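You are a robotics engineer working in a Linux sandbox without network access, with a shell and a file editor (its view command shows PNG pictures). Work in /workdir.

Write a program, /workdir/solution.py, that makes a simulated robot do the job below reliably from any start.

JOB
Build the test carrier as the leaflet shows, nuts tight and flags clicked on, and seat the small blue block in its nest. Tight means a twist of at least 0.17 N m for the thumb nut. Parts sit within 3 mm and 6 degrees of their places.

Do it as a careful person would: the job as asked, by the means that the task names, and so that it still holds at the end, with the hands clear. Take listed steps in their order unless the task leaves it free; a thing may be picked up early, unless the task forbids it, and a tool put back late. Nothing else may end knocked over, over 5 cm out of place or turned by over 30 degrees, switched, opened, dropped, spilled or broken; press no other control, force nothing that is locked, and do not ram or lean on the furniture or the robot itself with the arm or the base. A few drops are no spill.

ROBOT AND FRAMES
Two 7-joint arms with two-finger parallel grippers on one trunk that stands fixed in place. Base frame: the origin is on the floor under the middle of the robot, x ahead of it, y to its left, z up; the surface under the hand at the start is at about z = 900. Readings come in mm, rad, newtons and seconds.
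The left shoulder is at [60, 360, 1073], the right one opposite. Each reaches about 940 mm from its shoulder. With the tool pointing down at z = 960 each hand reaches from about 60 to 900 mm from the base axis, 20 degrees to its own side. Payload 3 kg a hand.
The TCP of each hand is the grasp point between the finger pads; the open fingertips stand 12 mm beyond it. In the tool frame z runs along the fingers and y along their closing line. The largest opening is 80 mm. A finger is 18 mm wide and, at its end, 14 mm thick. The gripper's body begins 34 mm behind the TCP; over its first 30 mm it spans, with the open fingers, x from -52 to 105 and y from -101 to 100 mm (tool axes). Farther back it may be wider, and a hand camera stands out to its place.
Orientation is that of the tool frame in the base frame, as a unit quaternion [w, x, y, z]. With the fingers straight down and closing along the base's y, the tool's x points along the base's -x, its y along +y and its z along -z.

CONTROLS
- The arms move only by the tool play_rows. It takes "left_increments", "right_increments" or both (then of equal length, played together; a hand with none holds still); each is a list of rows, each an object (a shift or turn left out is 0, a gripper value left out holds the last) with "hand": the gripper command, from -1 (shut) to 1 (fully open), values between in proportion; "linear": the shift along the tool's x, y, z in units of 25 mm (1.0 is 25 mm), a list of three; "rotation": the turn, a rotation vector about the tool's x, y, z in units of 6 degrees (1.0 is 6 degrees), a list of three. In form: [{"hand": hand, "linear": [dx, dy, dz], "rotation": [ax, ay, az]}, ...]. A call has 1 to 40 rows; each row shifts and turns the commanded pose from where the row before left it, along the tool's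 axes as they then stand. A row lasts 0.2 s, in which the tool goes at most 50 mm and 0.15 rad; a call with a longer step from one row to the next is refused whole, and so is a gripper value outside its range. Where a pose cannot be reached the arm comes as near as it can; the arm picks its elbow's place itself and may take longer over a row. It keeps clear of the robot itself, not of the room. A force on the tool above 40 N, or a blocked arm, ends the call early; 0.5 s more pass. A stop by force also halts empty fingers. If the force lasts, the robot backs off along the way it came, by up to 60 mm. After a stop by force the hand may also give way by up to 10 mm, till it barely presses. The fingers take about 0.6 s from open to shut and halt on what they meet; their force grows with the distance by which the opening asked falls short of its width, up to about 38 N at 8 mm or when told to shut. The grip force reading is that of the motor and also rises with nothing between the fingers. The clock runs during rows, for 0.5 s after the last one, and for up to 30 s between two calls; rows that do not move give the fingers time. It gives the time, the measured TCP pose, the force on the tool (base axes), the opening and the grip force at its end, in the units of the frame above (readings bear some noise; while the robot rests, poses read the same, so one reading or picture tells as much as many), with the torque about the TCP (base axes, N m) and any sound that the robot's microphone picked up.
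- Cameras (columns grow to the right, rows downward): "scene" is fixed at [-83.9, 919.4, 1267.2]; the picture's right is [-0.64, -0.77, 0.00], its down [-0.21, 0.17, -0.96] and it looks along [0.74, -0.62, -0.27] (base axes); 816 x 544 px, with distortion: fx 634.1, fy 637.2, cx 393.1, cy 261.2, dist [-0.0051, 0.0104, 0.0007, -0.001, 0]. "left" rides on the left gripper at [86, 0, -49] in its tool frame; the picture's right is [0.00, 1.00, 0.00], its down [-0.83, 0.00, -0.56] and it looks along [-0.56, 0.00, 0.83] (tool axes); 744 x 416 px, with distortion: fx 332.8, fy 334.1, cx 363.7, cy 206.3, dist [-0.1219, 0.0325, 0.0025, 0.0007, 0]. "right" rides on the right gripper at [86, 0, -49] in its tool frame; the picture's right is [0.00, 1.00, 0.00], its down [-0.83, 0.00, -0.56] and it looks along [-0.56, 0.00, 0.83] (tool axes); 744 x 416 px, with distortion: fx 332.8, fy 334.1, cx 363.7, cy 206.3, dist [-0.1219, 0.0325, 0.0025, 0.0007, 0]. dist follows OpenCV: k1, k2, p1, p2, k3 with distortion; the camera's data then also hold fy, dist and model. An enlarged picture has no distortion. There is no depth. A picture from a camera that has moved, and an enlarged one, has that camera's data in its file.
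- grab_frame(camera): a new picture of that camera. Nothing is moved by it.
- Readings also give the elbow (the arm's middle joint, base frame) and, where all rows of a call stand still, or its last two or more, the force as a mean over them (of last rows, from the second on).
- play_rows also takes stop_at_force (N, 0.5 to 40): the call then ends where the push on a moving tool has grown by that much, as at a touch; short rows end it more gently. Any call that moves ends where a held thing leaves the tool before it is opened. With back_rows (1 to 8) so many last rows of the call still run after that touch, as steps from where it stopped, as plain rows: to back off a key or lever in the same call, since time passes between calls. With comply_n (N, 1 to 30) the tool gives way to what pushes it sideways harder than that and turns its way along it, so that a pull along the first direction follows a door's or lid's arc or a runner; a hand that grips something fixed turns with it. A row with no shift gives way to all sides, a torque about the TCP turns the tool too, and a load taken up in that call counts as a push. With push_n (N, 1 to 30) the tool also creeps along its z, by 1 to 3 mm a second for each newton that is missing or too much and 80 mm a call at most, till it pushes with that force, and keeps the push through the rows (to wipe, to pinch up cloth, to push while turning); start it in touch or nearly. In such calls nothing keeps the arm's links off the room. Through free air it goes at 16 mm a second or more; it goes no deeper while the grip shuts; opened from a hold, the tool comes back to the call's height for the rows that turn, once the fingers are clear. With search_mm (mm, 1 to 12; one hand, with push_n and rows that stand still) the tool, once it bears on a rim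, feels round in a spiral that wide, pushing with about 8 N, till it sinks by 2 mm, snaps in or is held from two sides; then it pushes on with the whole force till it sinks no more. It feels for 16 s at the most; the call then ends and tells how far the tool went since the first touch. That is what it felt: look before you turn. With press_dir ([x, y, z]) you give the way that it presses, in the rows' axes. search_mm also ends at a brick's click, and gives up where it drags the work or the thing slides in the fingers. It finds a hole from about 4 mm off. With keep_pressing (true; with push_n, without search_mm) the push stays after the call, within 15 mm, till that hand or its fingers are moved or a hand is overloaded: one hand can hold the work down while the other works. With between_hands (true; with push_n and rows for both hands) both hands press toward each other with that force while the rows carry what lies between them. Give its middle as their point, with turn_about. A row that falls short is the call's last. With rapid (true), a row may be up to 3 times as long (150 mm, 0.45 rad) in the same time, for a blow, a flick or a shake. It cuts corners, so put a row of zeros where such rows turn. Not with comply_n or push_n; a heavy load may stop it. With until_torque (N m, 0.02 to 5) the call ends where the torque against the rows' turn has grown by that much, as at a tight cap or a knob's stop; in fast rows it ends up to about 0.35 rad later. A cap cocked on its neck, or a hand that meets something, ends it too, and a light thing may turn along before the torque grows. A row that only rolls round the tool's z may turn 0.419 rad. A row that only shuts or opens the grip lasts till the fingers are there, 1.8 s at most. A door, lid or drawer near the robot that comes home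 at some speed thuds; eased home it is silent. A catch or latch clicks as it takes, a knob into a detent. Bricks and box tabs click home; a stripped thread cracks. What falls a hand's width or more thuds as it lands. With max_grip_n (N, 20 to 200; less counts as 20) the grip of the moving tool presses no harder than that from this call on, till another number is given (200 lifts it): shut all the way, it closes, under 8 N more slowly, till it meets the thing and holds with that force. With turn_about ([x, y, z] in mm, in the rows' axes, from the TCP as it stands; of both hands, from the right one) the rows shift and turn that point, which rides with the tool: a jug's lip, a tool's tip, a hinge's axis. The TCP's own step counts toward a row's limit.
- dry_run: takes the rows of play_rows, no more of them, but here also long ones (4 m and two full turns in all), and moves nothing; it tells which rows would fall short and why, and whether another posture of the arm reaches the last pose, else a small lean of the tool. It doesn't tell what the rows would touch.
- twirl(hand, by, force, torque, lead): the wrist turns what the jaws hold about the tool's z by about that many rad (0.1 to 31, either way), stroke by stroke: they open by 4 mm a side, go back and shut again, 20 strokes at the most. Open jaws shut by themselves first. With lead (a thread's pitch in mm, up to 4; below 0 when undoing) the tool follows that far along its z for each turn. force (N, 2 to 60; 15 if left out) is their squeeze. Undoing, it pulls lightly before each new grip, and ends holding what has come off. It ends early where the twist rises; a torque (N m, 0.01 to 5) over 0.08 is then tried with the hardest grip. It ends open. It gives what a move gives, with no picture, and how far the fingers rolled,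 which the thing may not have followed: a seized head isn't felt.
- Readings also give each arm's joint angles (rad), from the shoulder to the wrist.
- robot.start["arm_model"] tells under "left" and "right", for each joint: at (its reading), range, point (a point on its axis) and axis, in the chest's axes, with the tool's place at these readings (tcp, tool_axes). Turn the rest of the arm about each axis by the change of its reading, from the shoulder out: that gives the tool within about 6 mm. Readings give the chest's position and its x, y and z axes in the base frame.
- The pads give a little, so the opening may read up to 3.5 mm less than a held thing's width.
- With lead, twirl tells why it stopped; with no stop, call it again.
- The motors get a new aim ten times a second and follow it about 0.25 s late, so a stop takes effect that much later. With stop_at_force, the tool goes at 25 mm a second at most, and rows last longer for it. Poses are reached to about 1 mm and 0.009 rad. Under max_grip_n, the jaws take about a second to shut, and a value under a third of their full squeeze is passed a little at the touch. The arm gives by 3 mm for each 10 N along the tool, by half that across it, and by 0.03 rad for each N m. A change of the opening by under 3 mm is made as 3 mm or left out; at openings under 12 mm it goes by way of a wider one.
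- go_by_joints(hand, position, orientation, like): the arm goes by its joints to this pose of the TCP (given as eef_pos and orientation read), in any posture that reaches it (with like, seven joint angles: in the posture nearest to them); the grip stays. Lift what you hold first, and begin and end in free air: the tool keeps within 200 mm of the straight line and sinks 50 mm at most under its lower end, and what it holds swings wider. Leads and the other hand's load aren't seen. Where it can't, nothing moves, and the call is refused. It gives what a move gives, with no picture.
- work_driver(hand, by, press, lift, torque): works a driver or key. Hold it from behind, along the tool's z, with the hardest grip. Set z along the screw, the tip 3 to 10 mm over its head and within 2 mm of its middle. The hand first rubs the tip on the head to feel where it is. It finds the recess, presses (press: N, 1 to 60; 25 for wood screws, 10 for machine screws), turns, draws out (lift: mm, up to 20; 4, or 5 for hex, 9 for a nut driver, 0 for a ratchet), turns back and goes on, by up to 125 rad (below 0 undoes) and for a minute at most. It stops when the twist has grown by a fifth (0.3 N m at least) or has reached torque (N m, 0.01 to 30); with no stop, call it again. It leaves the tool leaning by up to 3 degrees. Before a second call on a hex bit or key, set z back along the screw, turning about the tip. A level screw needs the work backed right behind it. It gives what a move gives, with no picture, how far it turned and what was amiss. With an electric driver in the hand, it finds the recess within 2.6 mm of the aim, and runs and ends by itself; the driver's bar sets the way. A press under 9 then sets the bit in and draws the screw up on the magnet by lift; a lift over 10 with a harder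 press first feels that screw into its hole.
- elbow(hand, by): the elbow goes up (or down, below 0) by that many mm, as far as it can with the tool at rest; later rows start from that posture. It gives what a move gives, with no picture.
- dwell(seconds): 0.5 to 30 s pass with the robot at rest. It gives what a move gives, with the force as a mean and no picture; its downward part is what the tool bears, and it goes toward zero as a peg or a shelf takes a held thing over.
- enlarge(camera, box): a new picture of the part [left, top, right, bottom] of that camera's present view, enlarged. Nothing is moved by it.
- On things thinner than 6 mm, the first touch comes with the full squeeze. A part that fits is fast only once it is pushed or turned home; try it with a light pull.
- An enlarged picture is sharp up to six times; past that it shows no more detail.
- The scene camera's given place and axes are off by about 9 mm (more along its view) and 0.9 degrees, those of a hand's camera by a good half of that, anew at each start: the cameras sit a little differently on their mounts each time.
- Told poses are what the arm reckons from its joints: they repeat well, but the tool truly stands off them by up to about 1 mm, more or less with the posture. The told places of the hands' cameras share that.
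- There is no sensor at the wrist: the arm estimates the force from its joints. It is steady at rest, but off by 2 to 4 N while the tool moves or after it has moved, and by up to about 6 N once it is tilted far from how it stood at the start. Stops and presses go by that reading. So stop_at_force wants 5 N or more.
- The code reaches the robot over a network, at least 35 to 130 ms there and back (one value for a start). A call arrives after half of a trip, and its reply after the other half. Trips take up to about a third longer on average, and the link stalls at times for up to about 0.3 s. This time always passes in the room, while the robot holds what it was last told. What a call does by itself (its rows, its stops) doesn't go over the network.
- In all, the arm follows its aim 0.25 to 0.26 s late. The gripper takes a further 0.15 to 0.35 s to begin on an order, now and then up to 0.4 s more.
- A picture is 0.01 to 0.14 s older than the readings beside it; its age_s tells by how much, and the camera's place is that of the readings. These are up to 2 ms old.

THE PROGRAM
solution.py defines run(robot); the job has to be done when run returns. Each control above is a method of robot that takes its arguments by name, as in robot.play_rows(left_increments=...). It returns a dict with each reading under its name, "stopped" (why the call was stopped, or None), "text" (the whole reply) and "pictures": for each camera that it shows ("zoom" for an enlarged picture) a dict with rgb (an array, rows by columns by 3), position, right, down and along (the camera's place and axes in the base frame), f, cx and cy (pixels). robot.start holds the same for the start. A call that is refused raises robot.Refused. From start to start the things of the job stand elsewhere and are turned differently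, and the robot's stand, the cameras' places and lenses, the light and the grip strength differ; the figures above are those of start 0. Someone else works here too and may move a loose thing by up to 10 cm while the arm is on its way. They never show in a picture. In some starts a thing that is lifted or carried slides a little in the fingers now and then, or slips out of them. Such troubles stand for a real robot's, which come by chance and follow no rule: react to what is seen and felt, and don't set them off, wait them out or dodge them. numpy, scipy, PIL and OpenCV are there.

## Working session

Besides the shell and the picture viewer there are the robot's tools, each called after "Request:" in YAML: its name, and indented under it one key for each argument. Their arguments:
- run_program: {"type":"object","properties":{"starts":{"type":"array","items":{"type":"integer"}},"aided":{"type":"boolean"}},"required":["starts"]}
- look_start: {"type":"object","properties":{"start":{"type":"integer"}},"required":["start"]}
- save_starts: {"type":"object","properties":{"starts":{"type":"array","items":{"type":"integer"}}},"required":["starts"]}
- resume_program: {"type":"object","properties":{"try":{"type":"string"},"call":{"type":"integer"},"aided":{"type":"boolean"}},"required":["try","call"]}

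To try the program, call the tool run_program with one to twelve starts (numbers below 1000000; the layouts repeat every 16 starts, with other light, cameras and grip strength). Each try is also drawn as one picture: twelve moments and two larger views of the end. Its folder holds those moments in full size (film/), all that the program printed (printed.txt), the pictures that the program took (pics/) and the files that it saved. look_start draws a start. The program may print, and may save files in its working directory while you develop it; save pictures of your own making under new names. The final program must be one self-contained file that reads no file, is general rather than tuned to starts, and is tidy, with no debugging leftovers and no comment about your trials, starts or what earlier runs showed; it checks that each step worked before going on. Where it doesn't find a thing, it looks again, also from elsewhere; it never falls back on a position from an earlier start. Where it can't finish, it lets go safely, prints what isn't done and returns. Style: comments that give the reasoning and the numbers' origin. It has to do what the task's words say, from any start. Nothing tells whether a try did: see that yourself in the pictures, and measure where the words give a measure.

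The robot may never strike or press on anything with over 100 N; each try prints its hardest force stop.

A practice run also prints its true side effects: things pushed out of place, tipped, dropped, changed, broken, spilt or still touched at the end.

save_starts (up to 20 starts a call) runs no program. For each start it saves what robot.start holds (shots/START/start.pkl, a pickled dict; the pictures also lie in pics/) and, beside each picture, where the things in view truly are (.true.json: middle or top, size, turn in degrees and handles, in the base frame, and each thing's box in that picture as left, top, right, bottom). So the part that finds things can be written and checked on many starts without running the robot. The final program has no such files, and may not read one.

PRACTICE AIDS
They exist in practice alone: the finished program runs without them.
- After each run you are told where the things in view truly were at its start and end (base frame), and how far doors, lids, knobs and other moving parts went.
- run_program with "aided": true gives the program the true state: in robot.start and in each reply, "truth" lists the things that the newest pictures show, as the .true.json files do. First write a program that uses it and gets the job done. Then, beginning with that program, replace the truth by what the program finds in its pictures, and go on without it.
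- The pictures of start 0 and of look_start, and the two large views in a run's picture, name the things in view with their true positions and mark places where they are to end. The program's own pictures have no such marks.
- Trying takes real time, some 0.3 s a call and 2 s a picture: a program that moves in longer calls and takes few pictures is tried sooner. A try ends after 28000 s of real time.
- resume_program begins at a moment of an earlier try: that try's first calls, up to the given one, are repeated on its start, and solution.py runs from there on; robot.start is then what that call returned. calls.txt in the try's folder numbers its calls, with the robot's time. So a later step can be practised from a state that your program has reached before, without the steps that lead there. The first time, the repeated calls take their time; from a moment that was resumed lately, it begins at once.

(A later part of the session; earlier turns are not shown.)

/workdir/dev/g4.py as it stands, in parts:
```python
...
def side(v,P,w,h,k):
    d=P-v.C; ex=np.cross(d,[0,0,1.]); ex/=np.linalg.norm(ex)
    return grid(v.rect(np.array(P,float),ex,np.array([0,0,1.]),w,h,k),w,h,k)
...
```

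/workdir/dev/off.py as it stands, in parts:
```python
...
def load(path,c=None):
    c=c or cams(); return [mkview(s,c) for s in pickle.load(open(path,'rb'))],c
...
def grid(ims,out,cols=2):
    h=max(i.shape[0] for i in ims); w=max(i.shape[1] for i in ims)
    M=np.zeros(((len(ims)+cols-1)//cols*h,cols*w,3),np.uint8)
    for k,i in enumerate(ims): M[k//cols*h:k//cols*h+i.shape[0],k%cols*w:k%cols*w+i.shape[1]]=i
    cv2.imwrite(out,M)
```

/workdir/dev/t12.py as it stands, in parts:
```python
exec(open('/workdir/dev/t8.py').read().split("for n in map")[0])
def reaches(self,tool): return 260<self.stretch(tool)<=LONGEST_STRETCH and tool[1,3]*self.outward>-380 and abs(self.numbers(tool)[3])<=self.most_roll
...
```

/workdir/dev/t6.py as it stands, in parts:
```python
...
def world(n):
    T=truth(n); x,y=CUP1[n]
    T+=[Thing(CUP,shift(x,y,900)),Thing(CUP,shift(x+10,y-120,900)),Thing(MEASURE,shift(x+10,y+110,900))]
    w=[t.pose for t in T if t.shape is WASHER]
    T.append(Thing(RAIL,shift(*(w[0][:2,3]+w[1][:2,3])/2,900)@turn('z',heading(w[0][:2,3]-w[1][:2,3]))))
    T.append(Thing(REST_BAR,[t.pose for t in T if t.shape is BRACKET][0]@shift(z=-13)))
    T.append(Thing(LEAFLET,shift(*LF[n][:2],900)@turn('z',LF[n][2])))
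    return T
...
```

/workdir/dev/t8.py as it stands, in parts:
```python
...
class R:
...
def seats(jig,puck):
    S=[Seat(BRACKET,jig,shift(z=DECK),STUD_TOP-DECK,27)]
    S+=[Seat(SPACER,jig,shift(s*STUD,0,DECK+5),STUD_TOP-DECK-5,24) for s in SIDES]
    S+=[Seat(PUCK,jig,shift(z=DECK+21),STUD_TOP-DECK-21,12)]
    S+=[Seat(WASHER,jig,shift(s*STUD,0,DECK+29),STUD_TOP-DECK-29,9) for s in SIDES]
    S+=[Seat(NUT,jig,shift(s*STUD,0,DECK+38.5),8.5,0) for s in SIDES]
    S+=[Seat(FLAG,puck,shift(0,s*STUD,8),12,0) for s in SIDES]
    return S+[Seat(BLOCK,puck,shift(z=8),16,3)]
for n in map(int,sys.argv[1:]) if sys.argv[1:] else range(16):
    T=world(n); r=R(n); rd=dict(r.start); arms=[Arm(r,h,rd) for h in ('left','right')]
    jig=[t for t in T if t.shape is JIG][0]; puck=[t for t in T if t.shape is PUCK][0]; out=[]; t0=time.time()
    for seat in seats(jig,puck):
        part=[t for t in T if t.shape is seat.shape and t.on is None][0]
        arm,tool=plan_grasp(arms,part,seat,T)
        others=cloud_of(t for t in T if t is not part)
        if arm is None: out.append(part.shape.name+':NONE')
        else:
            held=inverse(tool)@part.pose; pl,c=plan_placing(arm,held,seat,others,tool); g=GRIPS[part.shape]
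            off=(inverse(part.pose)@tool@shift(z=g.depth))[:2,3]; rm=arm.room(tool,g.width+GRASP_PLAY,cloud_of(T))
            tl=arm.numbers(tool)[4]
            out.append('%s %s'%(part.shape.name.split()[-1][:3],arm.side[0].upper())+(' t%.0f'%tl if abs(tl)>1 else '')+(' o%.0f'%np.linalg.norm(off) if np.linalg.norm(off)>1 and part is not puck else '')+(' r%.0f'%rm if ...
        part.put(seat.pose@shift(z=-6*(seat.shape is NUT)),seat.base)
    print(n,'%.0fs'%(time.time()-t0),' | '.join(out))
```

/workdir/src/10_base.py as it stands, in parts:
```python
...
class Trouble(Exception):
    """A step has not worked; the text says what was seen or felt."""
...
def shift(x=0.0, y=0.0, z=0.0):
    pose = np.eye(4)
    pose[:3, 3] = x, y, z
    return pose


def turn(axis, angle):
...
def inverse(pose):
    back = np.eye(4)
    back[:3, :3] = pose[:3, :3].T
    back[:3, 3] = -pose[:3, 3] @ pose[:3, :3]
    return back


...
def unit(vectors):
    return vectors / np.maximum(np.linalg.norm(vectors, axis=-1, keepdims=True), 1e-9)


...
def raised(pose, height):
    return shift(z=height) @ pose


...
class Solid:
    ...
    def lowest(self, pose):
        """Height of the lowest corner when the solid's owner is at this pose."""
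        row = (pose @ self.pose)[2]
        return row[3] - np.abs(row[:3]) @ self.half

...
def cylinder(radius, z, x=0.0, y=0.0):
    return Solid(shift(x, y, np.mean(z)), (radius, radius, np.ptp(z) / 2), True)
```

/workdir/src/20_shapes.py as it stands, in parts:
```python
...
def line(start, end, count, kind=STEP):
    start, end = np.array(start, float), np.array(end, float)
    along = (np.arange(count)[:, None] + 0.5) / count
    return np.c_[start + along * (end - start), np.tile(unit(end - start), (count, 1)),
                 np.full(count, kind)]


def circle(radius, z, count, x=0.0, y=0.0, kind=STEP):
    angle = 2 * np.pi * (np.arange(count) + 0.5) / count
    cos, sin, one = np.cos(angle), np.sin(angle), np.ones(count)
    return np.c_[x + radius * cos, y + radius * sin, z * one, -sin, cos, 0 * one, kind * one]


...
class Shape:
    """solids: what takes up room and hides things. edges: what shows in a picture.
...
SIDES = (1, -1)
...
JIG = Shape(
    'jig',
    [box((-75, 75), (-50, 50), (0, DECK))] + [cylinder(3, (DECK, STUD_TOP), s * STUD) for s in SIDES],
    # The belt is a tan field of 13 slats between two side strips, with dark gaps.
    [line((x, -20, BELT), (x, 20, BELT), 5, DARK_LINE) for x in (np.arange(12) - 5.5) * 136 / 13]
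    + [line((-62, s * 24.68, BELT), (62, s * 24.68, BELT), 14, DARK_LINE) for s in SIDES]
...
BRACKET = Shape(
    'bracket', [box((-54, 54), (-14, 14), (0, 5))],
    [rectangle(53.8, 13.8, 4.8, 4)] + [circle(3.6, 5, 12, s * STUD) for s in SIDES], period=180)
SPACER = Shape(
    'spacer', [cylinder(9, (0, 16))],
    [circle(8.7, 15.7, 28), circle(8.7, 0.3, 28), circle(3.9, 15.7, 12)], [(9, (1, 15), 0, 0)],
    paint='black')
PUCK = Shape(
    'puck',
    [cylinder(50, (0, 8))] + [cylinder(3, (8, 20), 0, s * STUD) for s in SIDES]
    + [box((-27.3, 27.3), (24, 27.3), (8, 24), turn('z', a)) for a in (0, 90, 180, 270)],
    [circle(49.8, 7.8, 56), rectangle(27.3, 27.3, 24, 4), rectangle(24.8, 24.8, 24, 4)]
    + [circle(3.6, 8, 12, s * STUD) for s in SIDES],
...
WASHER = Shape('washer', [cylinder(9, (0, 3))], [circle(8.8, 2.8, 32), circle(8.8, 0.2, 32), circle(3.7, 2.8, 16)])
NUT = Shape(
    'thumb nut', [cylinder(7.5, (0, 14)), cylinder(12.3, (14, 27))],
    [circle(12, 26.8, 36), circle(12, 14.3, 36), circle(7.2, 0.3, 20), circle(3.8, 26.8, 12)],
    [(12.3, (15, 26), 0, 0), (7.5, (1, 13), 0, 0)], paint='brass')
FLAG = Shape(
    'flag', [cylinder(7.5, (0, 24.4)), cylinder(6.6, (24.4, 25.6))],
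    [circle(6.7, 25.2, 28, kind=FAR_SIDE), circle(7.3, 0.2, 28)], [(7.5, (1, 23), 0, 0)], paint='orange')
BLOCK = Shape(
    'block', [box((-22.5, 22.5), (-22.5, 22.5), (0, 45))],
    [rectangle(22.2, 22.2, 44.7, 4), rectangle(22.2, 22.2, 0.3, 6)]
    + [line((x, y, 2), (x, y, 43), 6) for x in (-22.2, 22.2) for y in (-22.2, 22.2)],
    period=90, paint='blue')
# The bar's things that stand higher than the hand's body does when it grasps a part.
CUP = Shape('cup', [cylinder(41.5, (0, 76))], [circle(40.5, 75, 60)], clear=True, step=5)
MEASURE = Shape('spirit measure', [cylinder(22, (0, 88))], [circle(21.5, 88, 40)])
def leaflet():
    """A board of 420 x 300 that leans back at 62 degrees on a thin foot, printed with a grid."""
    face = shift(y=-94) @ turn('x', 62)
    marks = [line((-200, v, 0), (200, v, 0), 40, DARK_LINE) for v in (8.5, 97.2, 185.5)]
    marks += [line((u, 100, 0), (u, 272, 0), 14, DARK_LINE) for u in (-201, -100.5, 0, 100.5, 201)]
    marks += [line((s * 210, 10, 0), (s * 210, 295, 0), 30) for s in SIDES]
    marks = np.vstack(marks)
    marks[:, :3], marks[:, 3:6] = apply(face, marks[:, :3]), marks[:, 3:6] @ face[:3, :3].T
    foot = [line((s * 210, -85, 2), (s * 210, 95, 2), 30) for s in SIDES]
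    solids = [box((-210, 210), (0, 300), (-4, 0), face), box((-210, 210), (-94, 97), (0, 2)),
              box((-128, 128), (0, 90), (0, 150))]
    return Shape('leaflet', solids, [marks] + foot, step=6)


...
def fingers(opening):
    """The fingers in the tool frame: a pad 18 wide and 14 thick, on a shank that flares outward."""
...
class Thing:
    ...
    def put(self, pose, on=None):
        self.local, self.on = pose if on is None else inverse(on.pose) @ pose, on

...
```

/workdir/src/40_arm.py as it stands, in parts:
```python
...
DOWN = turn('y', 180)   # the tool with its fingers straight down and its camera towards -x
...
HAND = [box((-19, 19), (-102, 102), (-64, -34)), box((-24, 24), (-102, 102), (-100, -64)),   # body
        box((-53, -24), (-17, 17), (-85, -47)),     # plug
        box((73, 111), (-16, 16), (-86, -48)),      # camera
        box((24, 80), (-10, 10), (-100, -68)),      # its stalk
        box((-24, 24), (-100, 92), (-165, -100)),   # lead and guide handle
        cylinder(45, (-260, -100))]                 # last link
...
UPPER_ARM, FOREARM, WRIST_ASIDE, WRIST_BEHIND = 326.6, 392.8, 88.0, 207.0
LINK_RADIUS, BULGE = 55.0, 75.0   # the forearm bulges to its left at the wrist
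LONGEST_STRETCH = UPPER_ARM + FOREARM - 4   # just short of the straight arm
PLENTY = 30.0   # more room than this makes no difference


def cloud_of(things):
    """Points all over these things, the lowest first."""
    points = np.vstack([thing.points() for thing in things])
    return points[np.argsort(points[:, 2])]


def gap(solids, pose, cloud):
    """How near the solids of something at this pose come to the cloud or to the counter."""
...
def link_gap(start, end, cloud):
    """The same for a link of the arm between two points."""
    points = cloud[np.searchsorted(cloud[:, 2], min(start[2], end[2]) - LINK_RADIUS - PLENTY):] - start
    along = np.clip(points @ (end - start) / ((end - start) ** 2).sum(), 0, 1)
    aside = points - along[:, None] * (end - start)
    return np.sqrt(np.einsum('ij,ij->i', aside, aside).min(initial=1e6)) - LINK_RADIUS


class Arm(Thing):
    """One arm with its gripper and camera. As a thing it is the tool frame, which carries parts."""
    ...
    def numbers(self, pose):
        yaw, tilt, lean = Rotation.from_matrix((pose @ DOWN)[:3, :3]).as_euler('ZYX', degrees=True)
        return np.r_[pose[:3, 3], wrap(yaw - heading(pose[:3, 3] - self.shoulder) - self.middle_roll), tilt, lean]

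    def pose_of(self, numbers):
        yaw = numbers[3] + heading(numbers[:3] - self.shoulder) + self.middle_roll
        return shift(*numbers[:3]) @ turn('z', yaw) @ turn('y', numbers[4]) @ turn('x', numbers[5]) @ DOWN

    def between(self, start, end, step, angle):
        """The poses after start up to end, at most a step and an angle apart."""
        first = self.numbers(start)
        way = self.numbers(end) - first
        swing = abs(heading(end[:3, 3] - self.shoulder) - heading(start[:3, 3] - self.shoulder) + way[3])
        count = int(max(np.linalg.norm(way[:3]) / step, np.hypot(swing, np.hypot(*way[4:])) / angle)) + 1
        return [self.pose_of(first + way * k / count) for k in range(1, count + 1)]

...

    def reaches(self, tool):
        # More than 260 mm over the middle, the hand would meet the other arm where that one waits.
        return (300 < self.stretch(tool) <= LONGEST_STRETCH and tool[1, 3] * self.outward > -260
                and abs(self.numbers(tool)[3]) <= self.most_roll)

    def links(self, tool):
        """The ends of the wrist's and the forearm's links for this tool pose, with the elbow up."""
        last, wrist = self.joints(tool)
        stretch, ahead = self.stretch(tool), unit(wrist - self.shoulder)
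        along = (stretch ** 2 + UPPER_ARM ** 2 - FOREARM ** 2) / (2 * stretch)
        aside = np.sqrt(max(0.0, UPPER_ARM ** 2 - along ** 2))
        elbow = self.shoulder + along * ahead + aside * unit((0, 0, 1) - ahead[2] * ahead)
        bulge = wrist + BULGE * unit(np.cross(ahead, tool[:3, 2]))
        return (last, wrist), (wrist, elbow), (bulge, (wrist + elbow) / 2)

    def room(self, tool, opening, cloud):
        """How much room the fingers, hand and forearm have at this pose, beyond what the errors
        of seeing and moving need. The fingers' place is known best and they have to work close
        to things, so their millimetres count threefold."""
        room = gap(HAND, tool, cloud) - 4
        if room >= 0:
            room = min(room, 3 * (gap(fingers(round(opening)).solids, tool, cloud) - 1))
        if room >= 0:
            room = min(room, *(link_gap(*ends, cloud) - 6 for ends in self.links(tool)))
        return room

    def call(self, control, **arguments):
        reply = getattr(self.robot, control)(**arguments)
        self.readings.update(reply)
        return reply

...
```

View /workdir/pics/f.png

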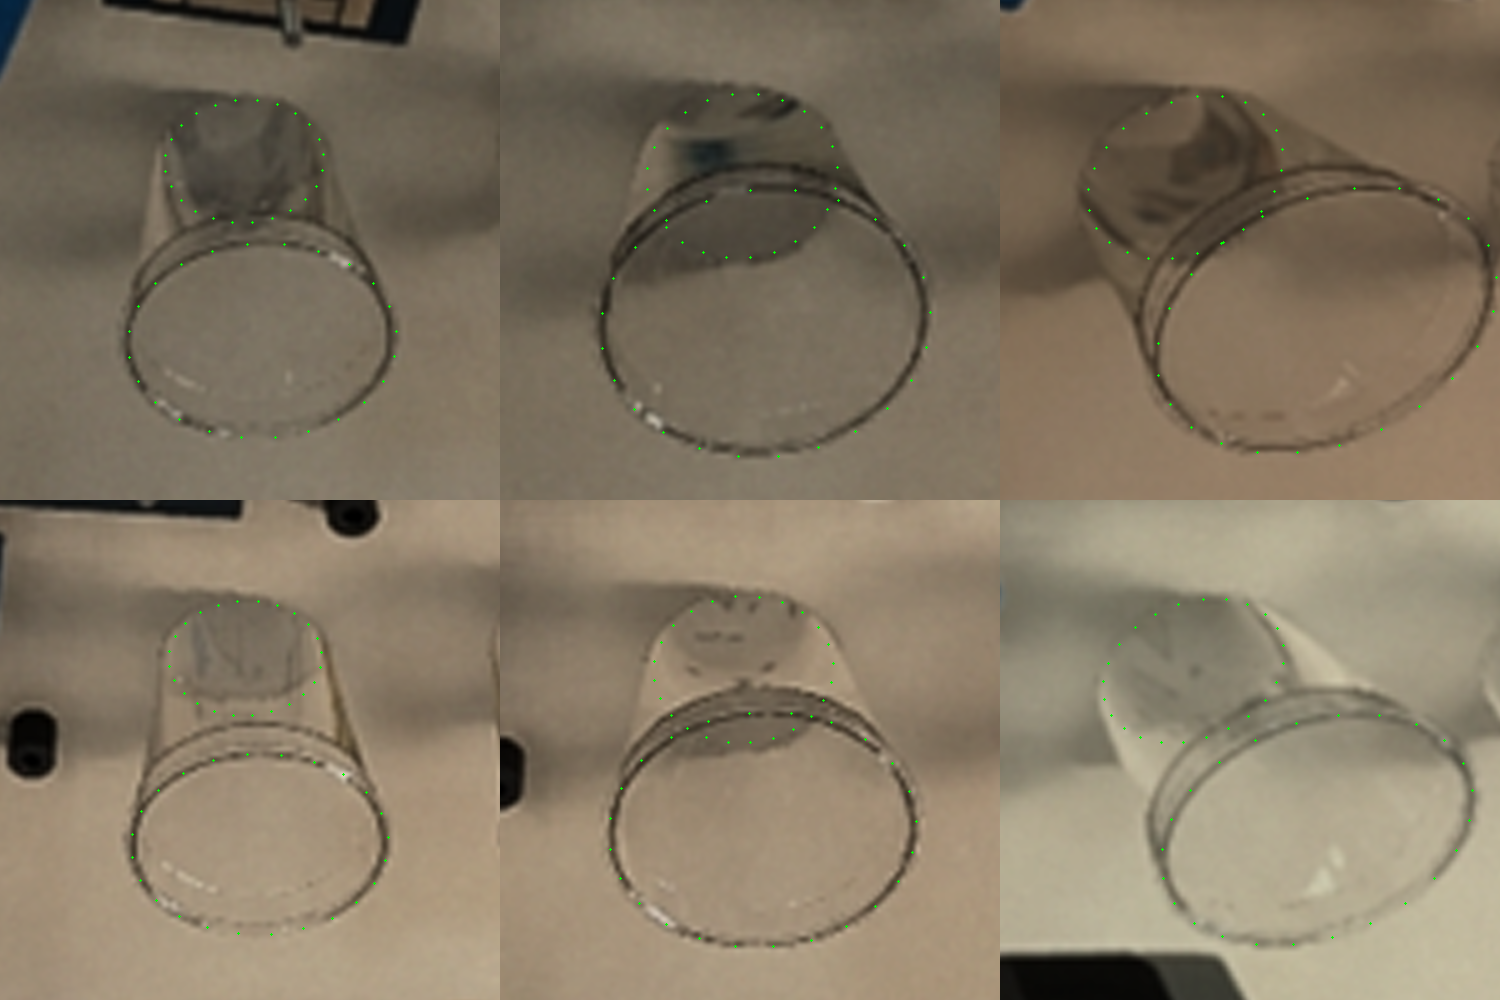

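```bash
cd /workdir; cat dev/e8.py dev/t2.py dev/t7.py; cat dev/xlib.py | head -70; python - <<'E'
import pickle,numpy as np
for n in list(range(16))+[16,17,31]:
    s=pickle.load(open(f'shots/{n}/start.pkl','rb')); print(n,s['left_eef_pos'],s['left_orientation'],s['right_eef_pos'],s['right_orientation'],s['chest position'])
print(s.keys())
E
```

```text
def run(robot):
    x=X(robot)
    cmd={h:x.pose(h) for h in ('left','right')}
    def both(T,hand=None):
        rows={}
        n=max(len(x.rows(h,*T[h],step=45,frm=cmd[h])) for h in T)
        for h in T:
            p0,R0=cmd[h]; p,R=np.array(T[h][0],float),T[h][1]
            w=Rot.from_matrix(R0.T@R).as_rotvec()
            rows[h+'_increments']=[{'linear':list((R0@Rot.from_rotvec(w*i/n).as_matrix()).T@(p-p0)/n/25),'rotation':list(np.degrees(w)/n/6)} for i in range(n)]+[{},{}]
            cmd[h]=(p,R)
        r=x.up(robot.play_rows(**rows))
        print(r['clock'],r['stopped'],[np.round(x.pose(h)[0]-cmd[h][0],1) for h in T])
    both({h:([*cmd[h][0][:2],max(1240,cmd[h][0][2])],cmd[h][1]) for h in cmd})
    for px,pz,tilt,yl,yr in ((450,1240,12,270,-90),(450,1240,12,110,-250),(620,1220,6,110,-250),(620,1220,6,270,-90)):
        both({'left':([px,yl,pz],down(0,tilt)),'right':([px,yr,pz],down(0,tilt))})
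        for h in cmd: x.snap(h,[0,0,744,416],tag='survey')
    for h in cmd: x.snap(h,[130,280,614,416],'fingers')
    for s in x.shots: s['read'].pop('truth',None)
    x.save()
exec(open('/workdir/dev/off.py').read())
out={}
for n in range(16):
    V,c=survey(n); t0=time.time(); J={}
    line_=''
    for h in c:
        vs=[v for v in V if v.hand==h and v.tag=='survey']
        q=find_fingers(vs)
        O=Overhead(vs,(320,900),(-150,400),[])
        cand=O.candidates(JIG,shift(z=COUNTER),2)
        j=Thing(JIG,cand[0][0]); J[h]=j
        q1=fit([(v,j) for v in vs],{j:(5,5,0,0,0,3)},(4,3))
        S=[(v,t) for v in vs for t in (j,v.fingers)]
        q2=fit(S,{j:(5,5,.5,0,0,3),c[h]:(3,3,3,.6,.6,.6)},(4,2.5,1.5,1))
        print(n,h[0],'%.2f %.2f %.2f'%(q,q1,q2),'sc %.2f %.2f'%(cand[0][1],cand[1][1]),desc(j.pose)[:4],delta(inverse(nominal_mount())@c[h].local))
    old={h:c[h].local.copy() for h in c}
    j=J['left']; S=[(v,t) for v in V if v.tag=='survey' for t in (j,v.fingers)]
    q=fit(S,{j:(5,5,.5,0,0,3),**{c[h]:(3,3,3,.6,.6,.6) for h in c}},(3,2,1))
    print('   joint %.2f'%q,desc(j.pose)[:4],[desc(t.pose)[[0,1,3]] for t in truth(n) if t.shape is JIG][0],*[delta(inverse(old[h])@c[h].local)[3:] for h in c],round(time.time()-t0,1))
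    out[n]={h:c[h].local for h in c}
pickle.dump(out,open('dev/cals.pkl','wb'))
exec(open('/workdir/dev/off.py').read())
V,c=load('runs/004_start0/shots.pkl'); cam=c['left']
V2,_=load('runs/012_start0/shots.pkl',c); fv=V2[8]
for v in V[:14]:
    if v.tag!='jig': continue
    cam.local=cal0()
    j=Thing(JIG,shift(684,220,900)@turn('z',-76))
    q0=fit([(v,j)],{j:(3,3,1,0,0,2)},(3,2,1)); d0=desc(j.pose)
    q=fit([(v,j),(fv,fv.fingers)],{j:(3,3,2,0,0,2),cam:(2,2,2,.6,.6,.6)},(2,1,1))
    print(desc(v.tool).round(),round(v.lens[0,0]),'%.2f %.2f'%(q0,q),d0[:4],desc(j.pose)[:4],delta(inverse(cal0())@cam.local))
print('in hand')
V,c=load('runs/005_start0/shots.pkl',c); cam.local=cal0()
fit([(fv,fv.fingers)],{cam:(2,2,2,.0,.0,.0)},(2,1,.6)); print(delta(inverse(cal0())@cam.local))
ims=[]
for i,v in enumerate(V):
    if i<3: continue
    s,x,z={1:(SPACER,0,20),2:(SPACER,0,20),3:(PUCK,16,25),4:(WASHER,0,9),5:(WASHER,0,9),6:(NUT,0,28)}[i//3]
    tool=Thing(None,v.tool); t=Thing(s,shift(x,0,z)@turn('y',180),tool)
    if s is PUCK:
        best=max((fit([(v,Thing(s,shift(k,0,z)@turn('y',180),tool))],{tool:(0,)*6},(1,)),k) for k in (16,-16)); t.local=shift(best[1],0,z)@turn('y',180)
    q=fit([(v,t)],{t:(1.5,.3,2,1,4,1 if s.period else 0)},(2.5,1.5,1,.6))
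    print(i,v.tag,s.name,'%.2f'%q,delta(t.local@turn('y',180)))
    if i in (4,10,13,19): ims.append(draw(v,[t]))
grid(ims,'pics/f.png')
import time, pickle
import numpy as np, cv2
from scipy.spatial.transform import Rotation as Rot
def Rq(q): return Rot.from_quat([q[1],q[2],q[3],q[0]]).as_matrix()
def down(yaw=0,tilt=0,roll=0):
    return Rot.from_euler('z',yaw,degrees=True).as_matrix()@np.diag([-1.,1,-1])@Rot.from_euler('y',tilt,degrees=True).as_matrix()@Rot.from_euler('x',roll,degrees=True).as_matrix()
class X:
    def __init__(s,robot):
        s.r=robot; s.last=dict(robot.start); s.shots=[]
    def up(s,r):
        s.last.update({k:v for k,v in r.items()}); return r
    def pose(s,h): return np.array(s.last[h+'_eef_pos'],float),Rq(s.last[h+'_orientation'])
    def rows(s,h,p,R,step=40,rs=0.13,frm=None):
        p0,R0=frm or s.pose(h); p=np.array(p,float)
        rv=Rot.from_matrix(R0.T@R).as_rotvec()
        n=int(max(1,np.ceil(np.linalg.norm(p-p0)/step),np.ceil(np.linalg.norm(rv)/rs)))
        out=[]
        for i in range(n):
            Ri=R0@Rot.from_rotvec(rv*i/n).as_matrix()
            out.append({'linear':list(Ri.T@(p-p0)/n/25),'rotation':list(np.degrees(rv)/n/6)})
        return out
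    def play(s,h,rows,**k):
        t=time.time()
        r=s.up(s.r.play_rows(**{h+'_increments':rows},**k)); s.dt=time.time()-t
        return r
    def go(s,h,p,R,step=40,rs=0.13,say=True,**k):
        r=s.play(h,s.rows(h,p,R,step,rs),**k)
        q,Q=s.pose(h)
        if say: print('go',h,np.round(p,1),'err',np.round(q-p,1),np.round(np.degrees(Rot.from_matrix(Q@R.T).as_rotvec()),2),'F',r[h+'_ft_force'],'w',r[h+'_width'],r['stopped'],'t',r['clock'],round(s.dt,1),list(r.get('pictures',{})))
        return r
    def grip(s,h,w,n=1,**k):
        r=s.play(h,[{'hand':w/40-1}]*n,**k)
        print('grip',h,w,'->',r[h+'_width'],r[h+'_finger_force'],'F',r[h+'_ft_force'],r['stopped'],r['clock'])
        return r
    def snap(s,h,box=None,tag=''):
        r=s.up(s.r.grab_frame(camera=h) if box is None else s.r.enlarge(camera=h,box=[int(round(b)) for b in box]))
        pic=r['pictures'][h if box is None else 'zoom']
        s.shots.append(dict(pic=pic,hand=h,tag=tag,box=box,read={k:v for k,v in s.last.items() if k not in('pictures','arm_model')}))
        return pic
    def save(s,name='shots.pkl'):
        pickle.dump(s.shots,open(name,'wb'))
    def true(s,name):
        return [t for t in s.r.start['truth'] if t['name']==name]
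    def dwell(s,t=0.5): return s.up(s.r.dwell(seconds=t))
    def aim(s,h,P,yaw,tilt,d,off=0):
        R=down(yaw,tilt)
        a=np.radians(34+off)
        c=np.array(P,float)-d*(R@np.array([-np.sin(a),0,np.cos(a)]))
        s.go(h,c-R@np.array([86,0,-49.]),R); s.dwell(1.0)
    def zoomat(s,h,P,half,tag=''):
        p,R=s.pose(h); v=R.T@(np.array(P,float)-p)-np.array([86,0,-49.])
        X=np.array([v[1],v@[-.83,0,-.56],v@[-.56,0,.83]]); u=X[:2]/X[2]; u=u*(1-.12*u@u+.03*(u@u)**2)
        c=u*333+[364,206]; r=half/X[2]*333
        return s.snap(h,[max(0,c[0]-r*1.78),max(0,c[1]-r),min(744,c[0]+r*1.78),min(416,c[1]+r)],tag)
    def tell(s,*names,cam='left'):
        r=s.up(s.r.grab_frame(camera=cam))
        print('  truth',[(t['name'],t['centre'],t['yaw'],t['tilt']) for t in r.get('truth',[]) if any(n in t['name'] for n in names)])
    def extra(s,r):
        skip=('clock','left_','right_','chest','left joints','right joints')
        return [l for l in r['text'].split('\n') if not l.startswith(skip)]
    def mv(s,h,p,R,step=40,hand=None,settle=2,**k):
        rows=s.rows(h,p,R,step,0.14)+[{}]*settle
        if hand is not None: rows[0]['hand']=hand/40-1
        r=s.play(h,rows,**k); q,Q=s.pose(h)
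        print('mv',h,np.round(p,1),'err',np.round(q-p,1),np.round(np.degrees(Rot.from_matrix(Q@R.T).as_rotvec()),2),'F',r[h+'_ft_force'],'T',r[h+'_wrist_torque'],'w',r[h+'_width'],r[h+'_finger_force'],r['stopped'],'t',r['clock'],s.extra(r))
        return r
    def pick(s,h,p,R,w,H=1040):
        p=np.array(p,float)
        s.mv(h,[p[0],p[1],H],R,hand=w); s.mv(h,p+[0,0,20],R,25); s.mv(h,p,R,10)
        s.grip(h,0); s.mv(h,[p[0],p[1],H],R,20)
0 [591.9, 307.9, 1233.5] [0.0, 0.0, 1.0, 0.0] [475.0, -101.0, 1241.7] [0.0, 0.001, 1.0, 0.0] [0.1, -0.1, 1072.9]
1 [558.8, 266.8, 1218.2] [0.0, 0.0, 1.0, 0.0] [503.2, -257.5, 1213.2] [0.0, 0.001, 1.0, 0.002] [-0.1, 0.0, 1072.9]
2 [511.7, 164.5, 1207.7] [0.0, 0.0, 1.0, 0.0] [600.1, -265.9, 1166.4] [0.0, 0.0, 1.0, 0.0] [-0.0, -0.0, 1073.2]
3 [531.8, 241.5, 1230.4] [0.0, 0.0, 1.0, 0.0] [569.0, -317.9, 1189.3] [0.0, 0.0, 1.0, 0.0] [0.1, -0.1, 1073.0]
4 [460.6, 291.4, 1239.6] [0.001, 0.0, 1.0, 0.0] [519.9, -78.8, 1248.1] [0.0, 0.0, 1.0, -0.001] [0.1, -0.1, 1072.9]
5 [553.0, 335.6, 1192.3] [0.0, 0.0, 1.0, 0.0] [552.4, -102.8, 1225.4] [0.0, 0.0, 1.0, 0.0] [0.1, 0.1, 1073.0]
6 [601.4, 221.0, 1219.9] [0.0, 0.0, 1.0, 0.0] [517.6, -202.7, 1221.2] [0.0, 0.0, 1.0, 0.0] [-0.0, -0.0, 1073.1]
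7 [531.9, 335.7, 1199.5] [-0.002, -0.001, 1.0, 0.0] [565.9, -132.1, 1207.0] [0.0, 0.0, 1.0, 0.0] [-0.2, 0.0, 1073.0]
8 [448.5, 410.6, 1192.9] [0.001, 0.0, 1.0, 0.0] [575.3, 0.1, 1166.3] [-0.001, 0.0, 1.0, 0.0] [-0.1, -0.0, 1072.8]
9 [537.1, 243.1, 1182.2] [0.0, 0.0, 1.0, 0.0] [530.4, -284.0, 1176.2] [0.0, 0.0, 1.0, 0.0] [-0.1, -0.1, 1073.1]
10 [569.7, 315.0, 1176.9] [0.0, 0.0, 1.0, 0.001] [582.2, -153.9, 1249.7] [0.0, 0.0, 1.0, 0.0] [0.0, 0.1, 1072.9]
11 [422.4, 370.8, 1162.7] [0.0, 0.0, 1.0, 0.0] [627.1, -99.6, 1157.7] [0.0, 0.0, 1.0, 0.0] [0.0, -0.1, 1073.0]
12 [493.6, 204.8, 1194.5] [-0.001, 0.001, 1.0, 0.0] [615.9, -248.2, 1187.5] [0.0, 0.0, 1.0, 0.0] [-0.1, 0.1, 1073.0]
13 [536.2, 189.6, 1145.8] [0.001, 0.0, 1.0, 0.0] [604.7, -227.0, 1175.5] [-0.001, 0.001, 1.0, 0.0] [0.1, 0.0, 1073.1]
14 [541.2, 431.4, 1180.6] [0.0, 0.0, 1.0, 0.0] [509.8, -93.6, 1205.1] [0.0, 0.001, 1.0, 0.0] [-0.0, -0.2, 1072.9]
15 [623.1, 235.7, 1221.0] [0.0, 0.0, 1.0, 0.0] [600.7, -251.7, 1206.5] [0.0, 0.0, 1.0, 0.0] [-0.1, -0.0, 1073.1]
16 [522.1, 289.0, 1159.6] [0.0, 0.0, 1.0, 0.0] [564.3, -147.1, 1181.2] [0.0, 0.0, 1.0, 0.0] [0.1, -0.0, 1072.9]
17 [534.6, 231.3, 1172.7] [0.0, 0.0, 1.0, 0.0] [579.9, -225.2, 1214.3] [0.0, 0.0, 1.0, 0.0] [-0.1, 0.1, 1072.9]
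31 [656.2, 237.4, 1209.1] [0.0, 0.0, 1.0, 0.0] [548.5, -176.4, 1149.7] [-0.001, 0.0, 1.0, 0.0] [-0.0, -0.1, 1072.9]
dict_keys(['stopped', 'text', 'clock', 'left_eef_pos', 'left_orientation', 'left_ft_force', 'left_wrist_torque', 'left_width', 'left_finger_force', 'left_joint angles', 'left_elbow', 'right_eef_pos', 'right_orientation', 'right_ft_force', 'right_wrist_torque', 'right_width', 'right_finger_force', 'right_joint angles', 'right_elbow', 'chest position', 'chest axes', 'pictures', 'arm_model'])
```

```bash
cd /workdir; python - <<'E'
s=open('src/20_shapes.py').read()
s=s.replace("CUP = Shape('cup', [cylinder(41.5, (0, 76))], [circle(40.5, 75, 60)], clear=True, step=5)","CUP = Shape('cup', [cylinder(41, (0, 75))], [circle(40.5, 75, 60)], clear=True, step=4)")
s=s.replace('''    """A board of 420 x 300 that leans back at 62 degrees on a thin foot, printed with a grid."""''','''    """A board of 420 x 300 that leans back at 62 degrees on a prop, printed with a grid."""''')
s=s.replace('''    foot = [line((s * 210, -85, 2), (s * 210, 95, 2), 30) for s in SIDES]
    solids = [box((-210, 210), (0, 300), (-4, 0), face), box((-210, 210), (-94, 97), (0, 2)),
              box((-128, 128), (0, 90), (0, 150))]
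    return Shape('leaflet', solids, [marks] + foot, step=6)''','''    solids = [box((-210, 210), (0, 300), (-4, 0), face), box((-128, 128), (0, 90), (0, 150))]
    return Shape('leaflet', solids, [marks], step=6)''')
open('src/20_shapes.py','w').write(s)

s=open('src/40_arm.py').read()
s=s.replace("LONGEST_STRETCH = UPPER_ARM + FOREARM - 4   # just short of the straight arm\n","LONGEST_STRETCH = UPPER_ARM + FOREARM - 4   # just short of the straight arm\nHOPELESS = -10.0   # with less room than this a pose need not be weighed any further\n")
a=s.index('    def reaches('); b=s.index('    def links(')
s=s[:a]+'''    def reserve(self, tool):
        """How far within the arm's reach a pose is; below 0 it is out of reach. More than 340 mm
        over the middle, the hand would meet the other arm where that one waits."""
        stretch = self.stretch(tool)
        return min(LONGEST_STRETCH - stretch, stretch - 290, tool[1, 3] * self.outward + 340,
                   self.most_roll - abs(self.numbers(tool)[3]))

'''+s[b:]
a=s.index('    def room('); b=s.index('    def call(')
s=s[:a]+'''    def room(self, tools, opening, cloud):
        """The least room that the arm has at any of these poses, beyond what the errors of seeing
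        and moving need. The fingers' place is known best and they have to work close to things,
        so their millimetres count threefold."""
        def rooms():
            yield from map(self.reserve, tools)
            for tool in tools:
                yield gap(HAND, tool, cloud) - 4
                yield 3 * (gap(fingers(round(opening)).solids, tool, cloud) - 1)
                yield min(link_gap(*ends, cloud) for ends in self.links(tool)) - 6

        least = PLENTY
        for room in rooms():
            least = min(least, room)
            if least < HOPELESS:
                break
        return least

'''+s[b:]
open('src/40_arm.py','w').write(s)
E
cat > src/50_plan.py <<'E'
# ------------------------------------------------------------------------------------ planning

CARRY = COUNTER + 100      # a carried part's underside: over the bar's cups and the carrier's nuts
OVER_ALL = COUNTER + 340   # a hand this high clears the leaflet and the bottles
ALL_ROUND = tuple(range(0, 360, 15))
GRASP_PLAY, RELEASE_PLAY = 15, 9   # the fingers open this much wider than the part
SCANT = -2.0               # the least room that will do: it leaves the hand 2 mm
RELAY = 40.0               # the cost of setting a part down to grasp it anew


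class Grip(NamedTuple):
    """How a part is held: the pads close on its width at height over its underside, with the
    line that lies depth beyond the TCP, at one of the offsets along the part's x. At a pinch
    they may grip spare mm higher, and askew by skew degrees, which turns the part as they close."""
    width: float
    height: float
    depth: float
    spare: float
    offsets: tuple = (0,)
    skew: float = 8


# Parts are held by their tops, so that the fingertips stay over the nest's rim and the nuts when
# the part is home. The puck is held by its nest, off the middle so that the fingers miss its pins.
GRIPS = {
    BRACKET: Grip(28, 2.5, 8.5, 1.5, (0, 22, -22, 44, -44), 12),
    SPACER: Grip(18, 12, 8, 3),
    PUCK: Grip(54.6, 18.5, 6.5, 3, (17, -17)),
    WASHER: Grip(18, 1.5, 7.5, 1.5),
    NUT: Grip(25, 21.5, 6.5, 3),
    FLAG: Grip(15, 20.5, 6.5, 3),
    BLOCK: Grip(45, 39.5, 5, 4, (0, 13, -13), 28),
}


class Seat(NamedTuple):
    """Where a part goes: a pose on its base. It meets its stud, pin or nest at mouth mm over that
    pose, and from up to slide mm over it, it may be left to slide home."""
    shape: Shape
    base: Thing
    local: np.ndarray
    mouth: float
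    slide: float

    @property
    def pose(self):
        return self.base.pose @ self.local


def effort(arm, tool):
    """What speaks against a pose: a nearly straight arm feels badly, and a long roll takes time."""
    roll = abs(arm.numbers(tool)[3] - arm.numbers(arm.pose)[3])
    return 0.2 * max(0.0, arm.stretch(tool) - 675) + 0.01 * roll


def squeeze(room):
    """What speaks against a pose with so little room."""
    return 2.5 * max(0.0, 8 - room) + 10 * max(0.0, -room)


def cheapest(options, further_cost):
    """Of options (cost, ...), the one whose cost plus further cost is least, with that sum.
    The further cost is dear to work out, so options that cannot win are passed over."""
    best, least = None, np.inf
    for option in sorted(options, key=lambda option: option[0]):
        if option[0] >= least:
            break
        total = option[0] + further_cost(*option[1:])
        if total < least:
            best, least = option[1:], total
    return best, least


def plan_placing(arm, held, seat, cloud):
    """For a part that sits in the hand at pose held: by how much to turn it about its seat's axis
    and how far over the seat to let go (None if there is no way), and what that costs."""
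    options = []
    for yaw in range(0, 360, seat.shape.period or 15):
        tool = seat.pose @ turn('z', yaw) @ inverse(held)
        above = raised(tool, CARRY - seat.pose[2, 3])
        if min(arm.reserve(tool), arm.reserve(above)) > 0:
            cost = effort(arm, above)
            options += [(cost + 0.4 * slide, yaw, slide, raised(tool, slide), above)
                        for slide in np.arange(0, seat.slide + 0.1, 3)]
    width = GRIPS[seat.shape].width

    def further_cost(yaw, slide, tool, above):
        room = min(arm.room([tool], width - 1, cloud),
                   arm.room([tool, (tool + above) / 2, above], width + RELEASE_PLAY, cloud))
        return squeeze(room) if room > SCANT else np.inf

    best, cost = cheapest(options, further_cost)
    return best and best[:2], cost


class Grasp:
    """A way to take a part. Its bends say how it departs from the plain grasp from straight above:
    offset along the part, skew, tilt about the closing line, lean across it, a shallower hold,
    a wider opening, and a step aside on the way up, as from under the leaflet."""
    COSTS = np.array([0.25, 0.8, 0.35, 1.2, 1.5, 0.3, 0.15])   # for each mm or degree of a bend
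    STRIDES = np.array([8, 6, 8, 5, 2, 4, 25])                 # telling changes of the bends

    def __init__(self, arm, part, yaw, bends):
        grip = GRIPS[part.shape]
        most = np.array([max(grip.offsets), grip.skew, 60, 14, grip.spare, 80 - GRASP_PLAY - grip.width, 60])
        least = np.r_[-most[:4], 0, -8, -most[6]]
        self.arm, self.part, self.yaw, self.bends = arm, part, yaw, np.clip(bends, least, most)
        offset, skew, tilt, lean, shallow, wider, self.aside = self.bends
        self.opening = grip.width + GRASP_PLAY + wider
        tool = (part.pose @ turn('z', yaw) @ shift(offset, 0, grip.height + shallow) @ turn('z', skew)
                @ turn('y', tilt) @ turn('x', lean) @ DOWN @ shift(z=-grip.depth))
        # A thin part that lies on the counter itself is taken with the very tips.
        tips = min(pad.lowest(tool) for pad in fingers(round(self.opening)).solids)
        self.tool = raised(tool, max(0.0, COUNTER + 1.2 - tips))
        # The way up: first straight, till the fingertips are clear of the part's place.
        step = self.aside * unit(self.tool[:2, 1])
        self.lifts = [shift(*(share * step), z) for share, z in
                      ((0, 0), (0, 16), (0.5, 26), (1, 36), (1, 62), (1, CARRY - part.pose[2, 3]))]
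        self.way = [lift @ self.tool for lift in self.lifts]
        is_round = np.array([0, not part.shape.period, 0, 0, 0, 0, 0])   # then skew is only yaw
        self.price = np.abs(self.bends) @ (self.COSTS * (1 - is_round)) + effort(arm, self.way[-1])
        self.room, self.cost = -np.inf, np.inf

    def weigh(self, everything, others):
        """Works out the room and the cost among all things, and all others than the part."""
        self.room = self.arm.room(self.way, self.opening, everything)
        if self.room > HOPELESS:
            self.room = min(self.room, self.arm.room(self.way[:1], GRIPS[self.part.shape].width, others))
            for lift in self.lifts[2:4] if self.aside else ():
                self.room = min(self.room, gap(self.part.shape.solids, lift @ self.part.pose, others) - 3)
        self.cost = self.price + squeeze(self.room)
        return self

    def improved(self, clouds, tries, chance):
        """The best grasp that so many small changes at random lead to."""
        best = self
        for _ in range(tries if self.room < 8 else 0):
            change = chance.normal(size=7) * self.STRIDES * (chance.random(7) < 0.4) * chance.uniform(0.1, 1)
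            other = Grasp(self.arm, self.part, self.yaw, best.bends + change)
            if other.price < best.cost and other.weigh(*clouds).cost < best.cost:
                best = other
        return best


def clouds_for(part, things):
    return cloud_of(things), cloud_of(thing for thing in things if thing is not part)


def plan_grasp(arms, part, seat, things, failed=(), thorough=True):
    """The best grasp of a part, if it may be one that takes the part straight to its seat.
    Tool poses like those that have failed are left out. None if there is no room for any."""
    clouds, onward_costs = clouds_for(part, things), {}

    def onward(grasp):
        held = inverse(grasp.tool) @ part.pose
        kind = grasp.arm, grasp.yaw * bool(part.shape.period), *grasp.bends[:5].round()
        if seat and kind not in onward_costs:
            onward_costs[kind] = min(plan_placing(grasp.arm, held, seat, clouds[1])[1], RELAY)
        return onward_costs.get(kind, 0.0) if grasp.room > SCANT else np.inf

    def handicap(grasp):   # changing arms takes time
        has_failed = any(np.abs(grasp.tool - tool)[:3, :3].max() < 0.4 for arm, tool in failed if arm is grasp.arm)
        return 4 * (grasp.arm is not arms[0]) + 30 * has_failed

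    plain = [Grasp(arm, part, yaw, (offset, 0, tilt, 0, 0, 0, 0)) for arm in arms
             for yaw in range(0, 360, part.shape.period or 15) for offset in GRIPS[part.shape].offsets
             for tilt in (0, 12, -12, 24, -24, 36, -36, 50)]
    best, _ = cheapest([(grasp.price + handicap(grasp), grasp) for grasp in plain],
                       lambda grasp: squeeze(grasp.weigh(*clouds).room) + onward(grasp))
    if thorough and not (best and best[0].room >= 8):
        # Where it is tight, many grasps are bent a little, and the more promising ones further.
        chance, pool = np.random.default_rng(0), plain
        for count, tries in ((20, 25), (10, 40), (5, 80), (3, 120)):
            pool = sorted(pool, key=lambda grasp: grasp.cost + handicap(grasp))[:count]
            pool = [grasp.improved(clouds, tries, chance) for grasp in pool]
        best, _ = cheapest([(grasp.cost + handicap(grasp), grasp) for grasp in pool + list(best or ())], onward)
    return best and best[0]


def plan_route(arm, goal, things):
    """Poses that lead to the goal clear of everything: straight if that will do, else higher up
    or by a place nearer the robot, where the hand does its turning."""
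    cloud = cloud_of(thing for thing in things if thing.on is not arm)
    loads = [thing for thing in things if thing.on is arm]
    start, opening = arm.pose, arm.opening if loads else 80

    def room(tool):
        return min([arm.room([tool], opening, cloud)] + [gap(t.shape.solids, tool @ t.local, cloud) for t in loads])

    first, last = arm.numbers(start), arm.numbers(goal)
    routes = [[goal]]
    for z in (max(first[2], last[2]), CARRY + 90, OVER_ALL):
        routes.append([raised(start, z - first[2]), raised(goal, z - last[2]), goal])
        for x, y in itertools.product((600, 480, 360), (-150, 0, 150, 300)):
            turning = [arm.pose_of(np.r_[x, y * arm.outward, z, ends[3:]]) for ends in (first, last)]
            routes += [turning + [goal], turning + [raised(goal, z - last[2]), goal],
                       [raised(start, z - first[2])] + turning + [goal]]
    routes.sort(key=lambda route: sum(np.linalg.norm((b - a)[:3, 3]) for a, b in zip([start] + route, route)))
    # Near its ends a route cannot have much more room than they have.
    ends = [(end[:3, 3], room(end) - 2) for end in (start, goal)]
    for wanted in (15, 5):
        for route in routes:
            poses = (pose for a, b in zip([start] + route, route) for pose in arm.between(a, b, 15, 8))
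            if all(room(pose) >= min(wanted, *(least + 0.05 * np.linalg.norm(pose[:3, 3] - place)
                                               for place, least in ends)) for pose in poses):
                return route
    raise Trouble(f'the {arm.side} hand has no clear way to {goal[:3, 3].round()}')


def plan_look(arm, point, height, things, avoid=()):
    """A tool pose at this height from which the camera looks at the point, as steeply as may be
    and not from the side of any of the poses to avoid; None if there is none."""
    options = []
    for yaw, tilt in itertools.product(ALL_ROUND, (20, 10, 0, -10, -20)):
        tool = shift(z=height) @ turn('z', yaw) @ turn('y', tilt) @ DOWN
        eye = tool @ arm.camera.local
        spot = eye[:3, 3] + eye[:3, 2] * (point[2] - eye[2, 3]) / eye[2, 2]
        tool = shift(*(point - spot)) @ tool
        if all(tool[:3, 1] @ other[:3, 1] < 0.5 for other in avoid):
            options.append((0.2 * (20 - tilt) + effort(arm, tool), tool))
    cloud = cloud_of(things)
    best, _ = cheapest(options, lambda tool: 0.0 if arm.room([tool], 80, cloud) > 15 else np.inf)
    return best and best[0]
E
python - <<'E'
s=open('/workdir/dev/t8.py').read()
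s=s[:s.index('for n in map')]+'''for n in map(int,sys.argv[1:]) if sys.argv[1:] else range(16):
    T=world(n); r=R(n); rd=dict(r.start); arms=[Arm(r,h,rd) for h in ('left','right')]
    jig=[t for t in T if t.shape is JIG][0]; puck=[t for t in T if t.shape is PUCK][0]; out=[]; t0=time.time()
    for seat in seats(jig,puck):
        part=[t for t in T if t.shape is seat.shape and t.on is None][0]
        g=plan_grasp(arms,part,seat,T)
        others=cloud_of(t for t in T if t is not part)
        if g is None: out.append(part.shape.name+':NONE')
        else:
            held=inverse(g.tool)@part.pose; pl,c=plan_placing(g.arm,held,seat,others)
            b=''.join(' %s%.0f'%(k,v) for k,v in zip(('o','sk','t','ln','sh','w','side'),g.bends) if abs(v)>=0.8 and not(k=='o' and part is puck) and not (k=='sk' and not part.shape.period))
            out.append('%s %s'%(part.shape.name.split()[-1][:3],g.arm.side[0].upper())+b+(' R%.0f'%g.room if g.room<7 else '')+(' RELAY' if c>RELAY else (' d%.0f'%pl[1] if pl[1]>6 else '')+(' c%.0f'%c if c>12 else '')))
        part.put(seat.pose@shift(z=-6*(seat.shape is NUT)),seat.base)
    print(n,'%.0fs'%(time.time()-t0),' | '.join(out),flush=True)
'''
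open('/workdir/dev/t8.py','w').write(s)
E
export OMP_NUM_THREADS=1 OPENBLAS_NUM_THREADS=1; (timeout 560 python dev/t8.py 0 1 2 3 4 5 6 7 > /tmp/a.txt 2>&1 &  timeout 560 python dev/t8.py 8 9 10 11 12 13 14 15 > /tmp/b.txt 2>&1; wait); cat /tmp/a.txt /tmp/b.txt
```

```text
0 35s bra L o-44 d18 | spa L | spa L | puc L | was L R6 d9 | was L d9 | nut L | nut L t-12 | fla L | fla L | blo L o12 sk27 t39 w12 side4
1 88s bra L o44 t24 d12 | spa L | spa R t-24 | puc R | was L t-12 R3 d9 | was L t26 ln3 sh1 d9 | nut R | nut R | fla R | fla L | blo L o-4 sk-15 t37 w2 side-14 R1
2 62s bra L o-44 sk3 t-18 ln2 d12 | spa R | spa L t24 | puc L | was L R6 d9 | was L t-22 ln1 sh1 R6 d9 | nut R | nut L | fla L | fla R | blo R
3 87s bra L o44 t24 d12 | spa R t-12 | spa L | puc L | was L t-12 R1 d9 c12 | was L R-2 d9 | nut L t-12 | nut L | fla L t10 sh1 | fla L | blo R
4 58s bra L o-44 sk5 t-19 sh1 w-6 side-2 R4 d12 | spa L | spa L | puc L sk-2 t3 ln-2 side47 R7 | was L t4 side-2 d9 | was L d9 | nut L | nut L t-24 | fla L | fla L | blo L
5 49s bra R o6 t3 ln14 side-31 R5 d12 | spa L | spa R t-12 | puc L | was L t24 sh1 R6 d9 | was L d9 | nut R | nut L | fla L | fla R | blo R
6 72s bracket:NONE | spa L t16 ln8 sh2 side-3 R6 | spa L | puc L | was L t4 ln4 R6 d9 | was L d9 | nut R | nut R | fla L | fla R | blo R t-24
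7 69s bra L o22 sk-2 t1 ln11 w-5 side-34 R6 d15 | spa L | spa L | puc L | was L R-1 d9 | was L R6 d9 | nut R | nut L | fla L | fla L | blo L
8 58s bra L ln4 side1 d9 | spa L | spa L | puc L | was L d9 | was L t-12 R6 d9 | nut L t-12 | nut L t8 ln-3 sh2 w-6 side-2 R6 | fla L | fla R | blo L
9 49s bra R o8 t6 w1 side-28 d15 | spa R | spa L | puc L | was L d9 | was L t-11 ln2 R5 d9 c15 | nut R | nut L | fla L | fla L | blo R
10 87s bra L o43 sk-2 t19 side-13 d12 | spa L t17 w3 side2 | spa L t-29 ln-3 sh3 side13 R-1 | puc L | was L d9 | was L t-12 R3 d9 c12 | nut L t-12 | nut L | fla R | fla L | blo L o13 t4 ln-4 sh2
11 71s bra L o-34 sk-3 t10 w1 side-14 d15 | spa L | spa L | puc L | was L t23 ln1 sh2 R7 d9 | was L d9 | nut R | nut L | fla L t-5 side3 | fla L | blo L
12 81s bra L o21 t8 w1 side-16 d18 | spa L t-12 | spa L | puc R sk-5 t1 ln4 R1 | was L R6 d9 | was L t-27 ln3 side-1 R4 d9 c20 | nut R | nut R t-12 | fla L | fla L | blo L
13 45s bra R o-44 t-24 d12 | spa L | spa L | puc L | was L t12 R5 d9 | was L d9 | nut R | nut L | fla R t-12 | fla L | blo L o9 t-17 side-6
14 65s bra R o-44 d15 | spa L | spa L | puc L t-12 side-3 | was L t32 ln1 w2 R3 d9 c28 | was L R6 d9 | nut L | nut L | fla L | fla L | blo L
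15 77s bra L o-44 t-12 d18 | spa R t33 side51 R2 | spa L | puc R | was L t28 sh2 R5 d9 | was L d9 | nut L | nut L | fla R t10 | fla R | blo R t-12
```

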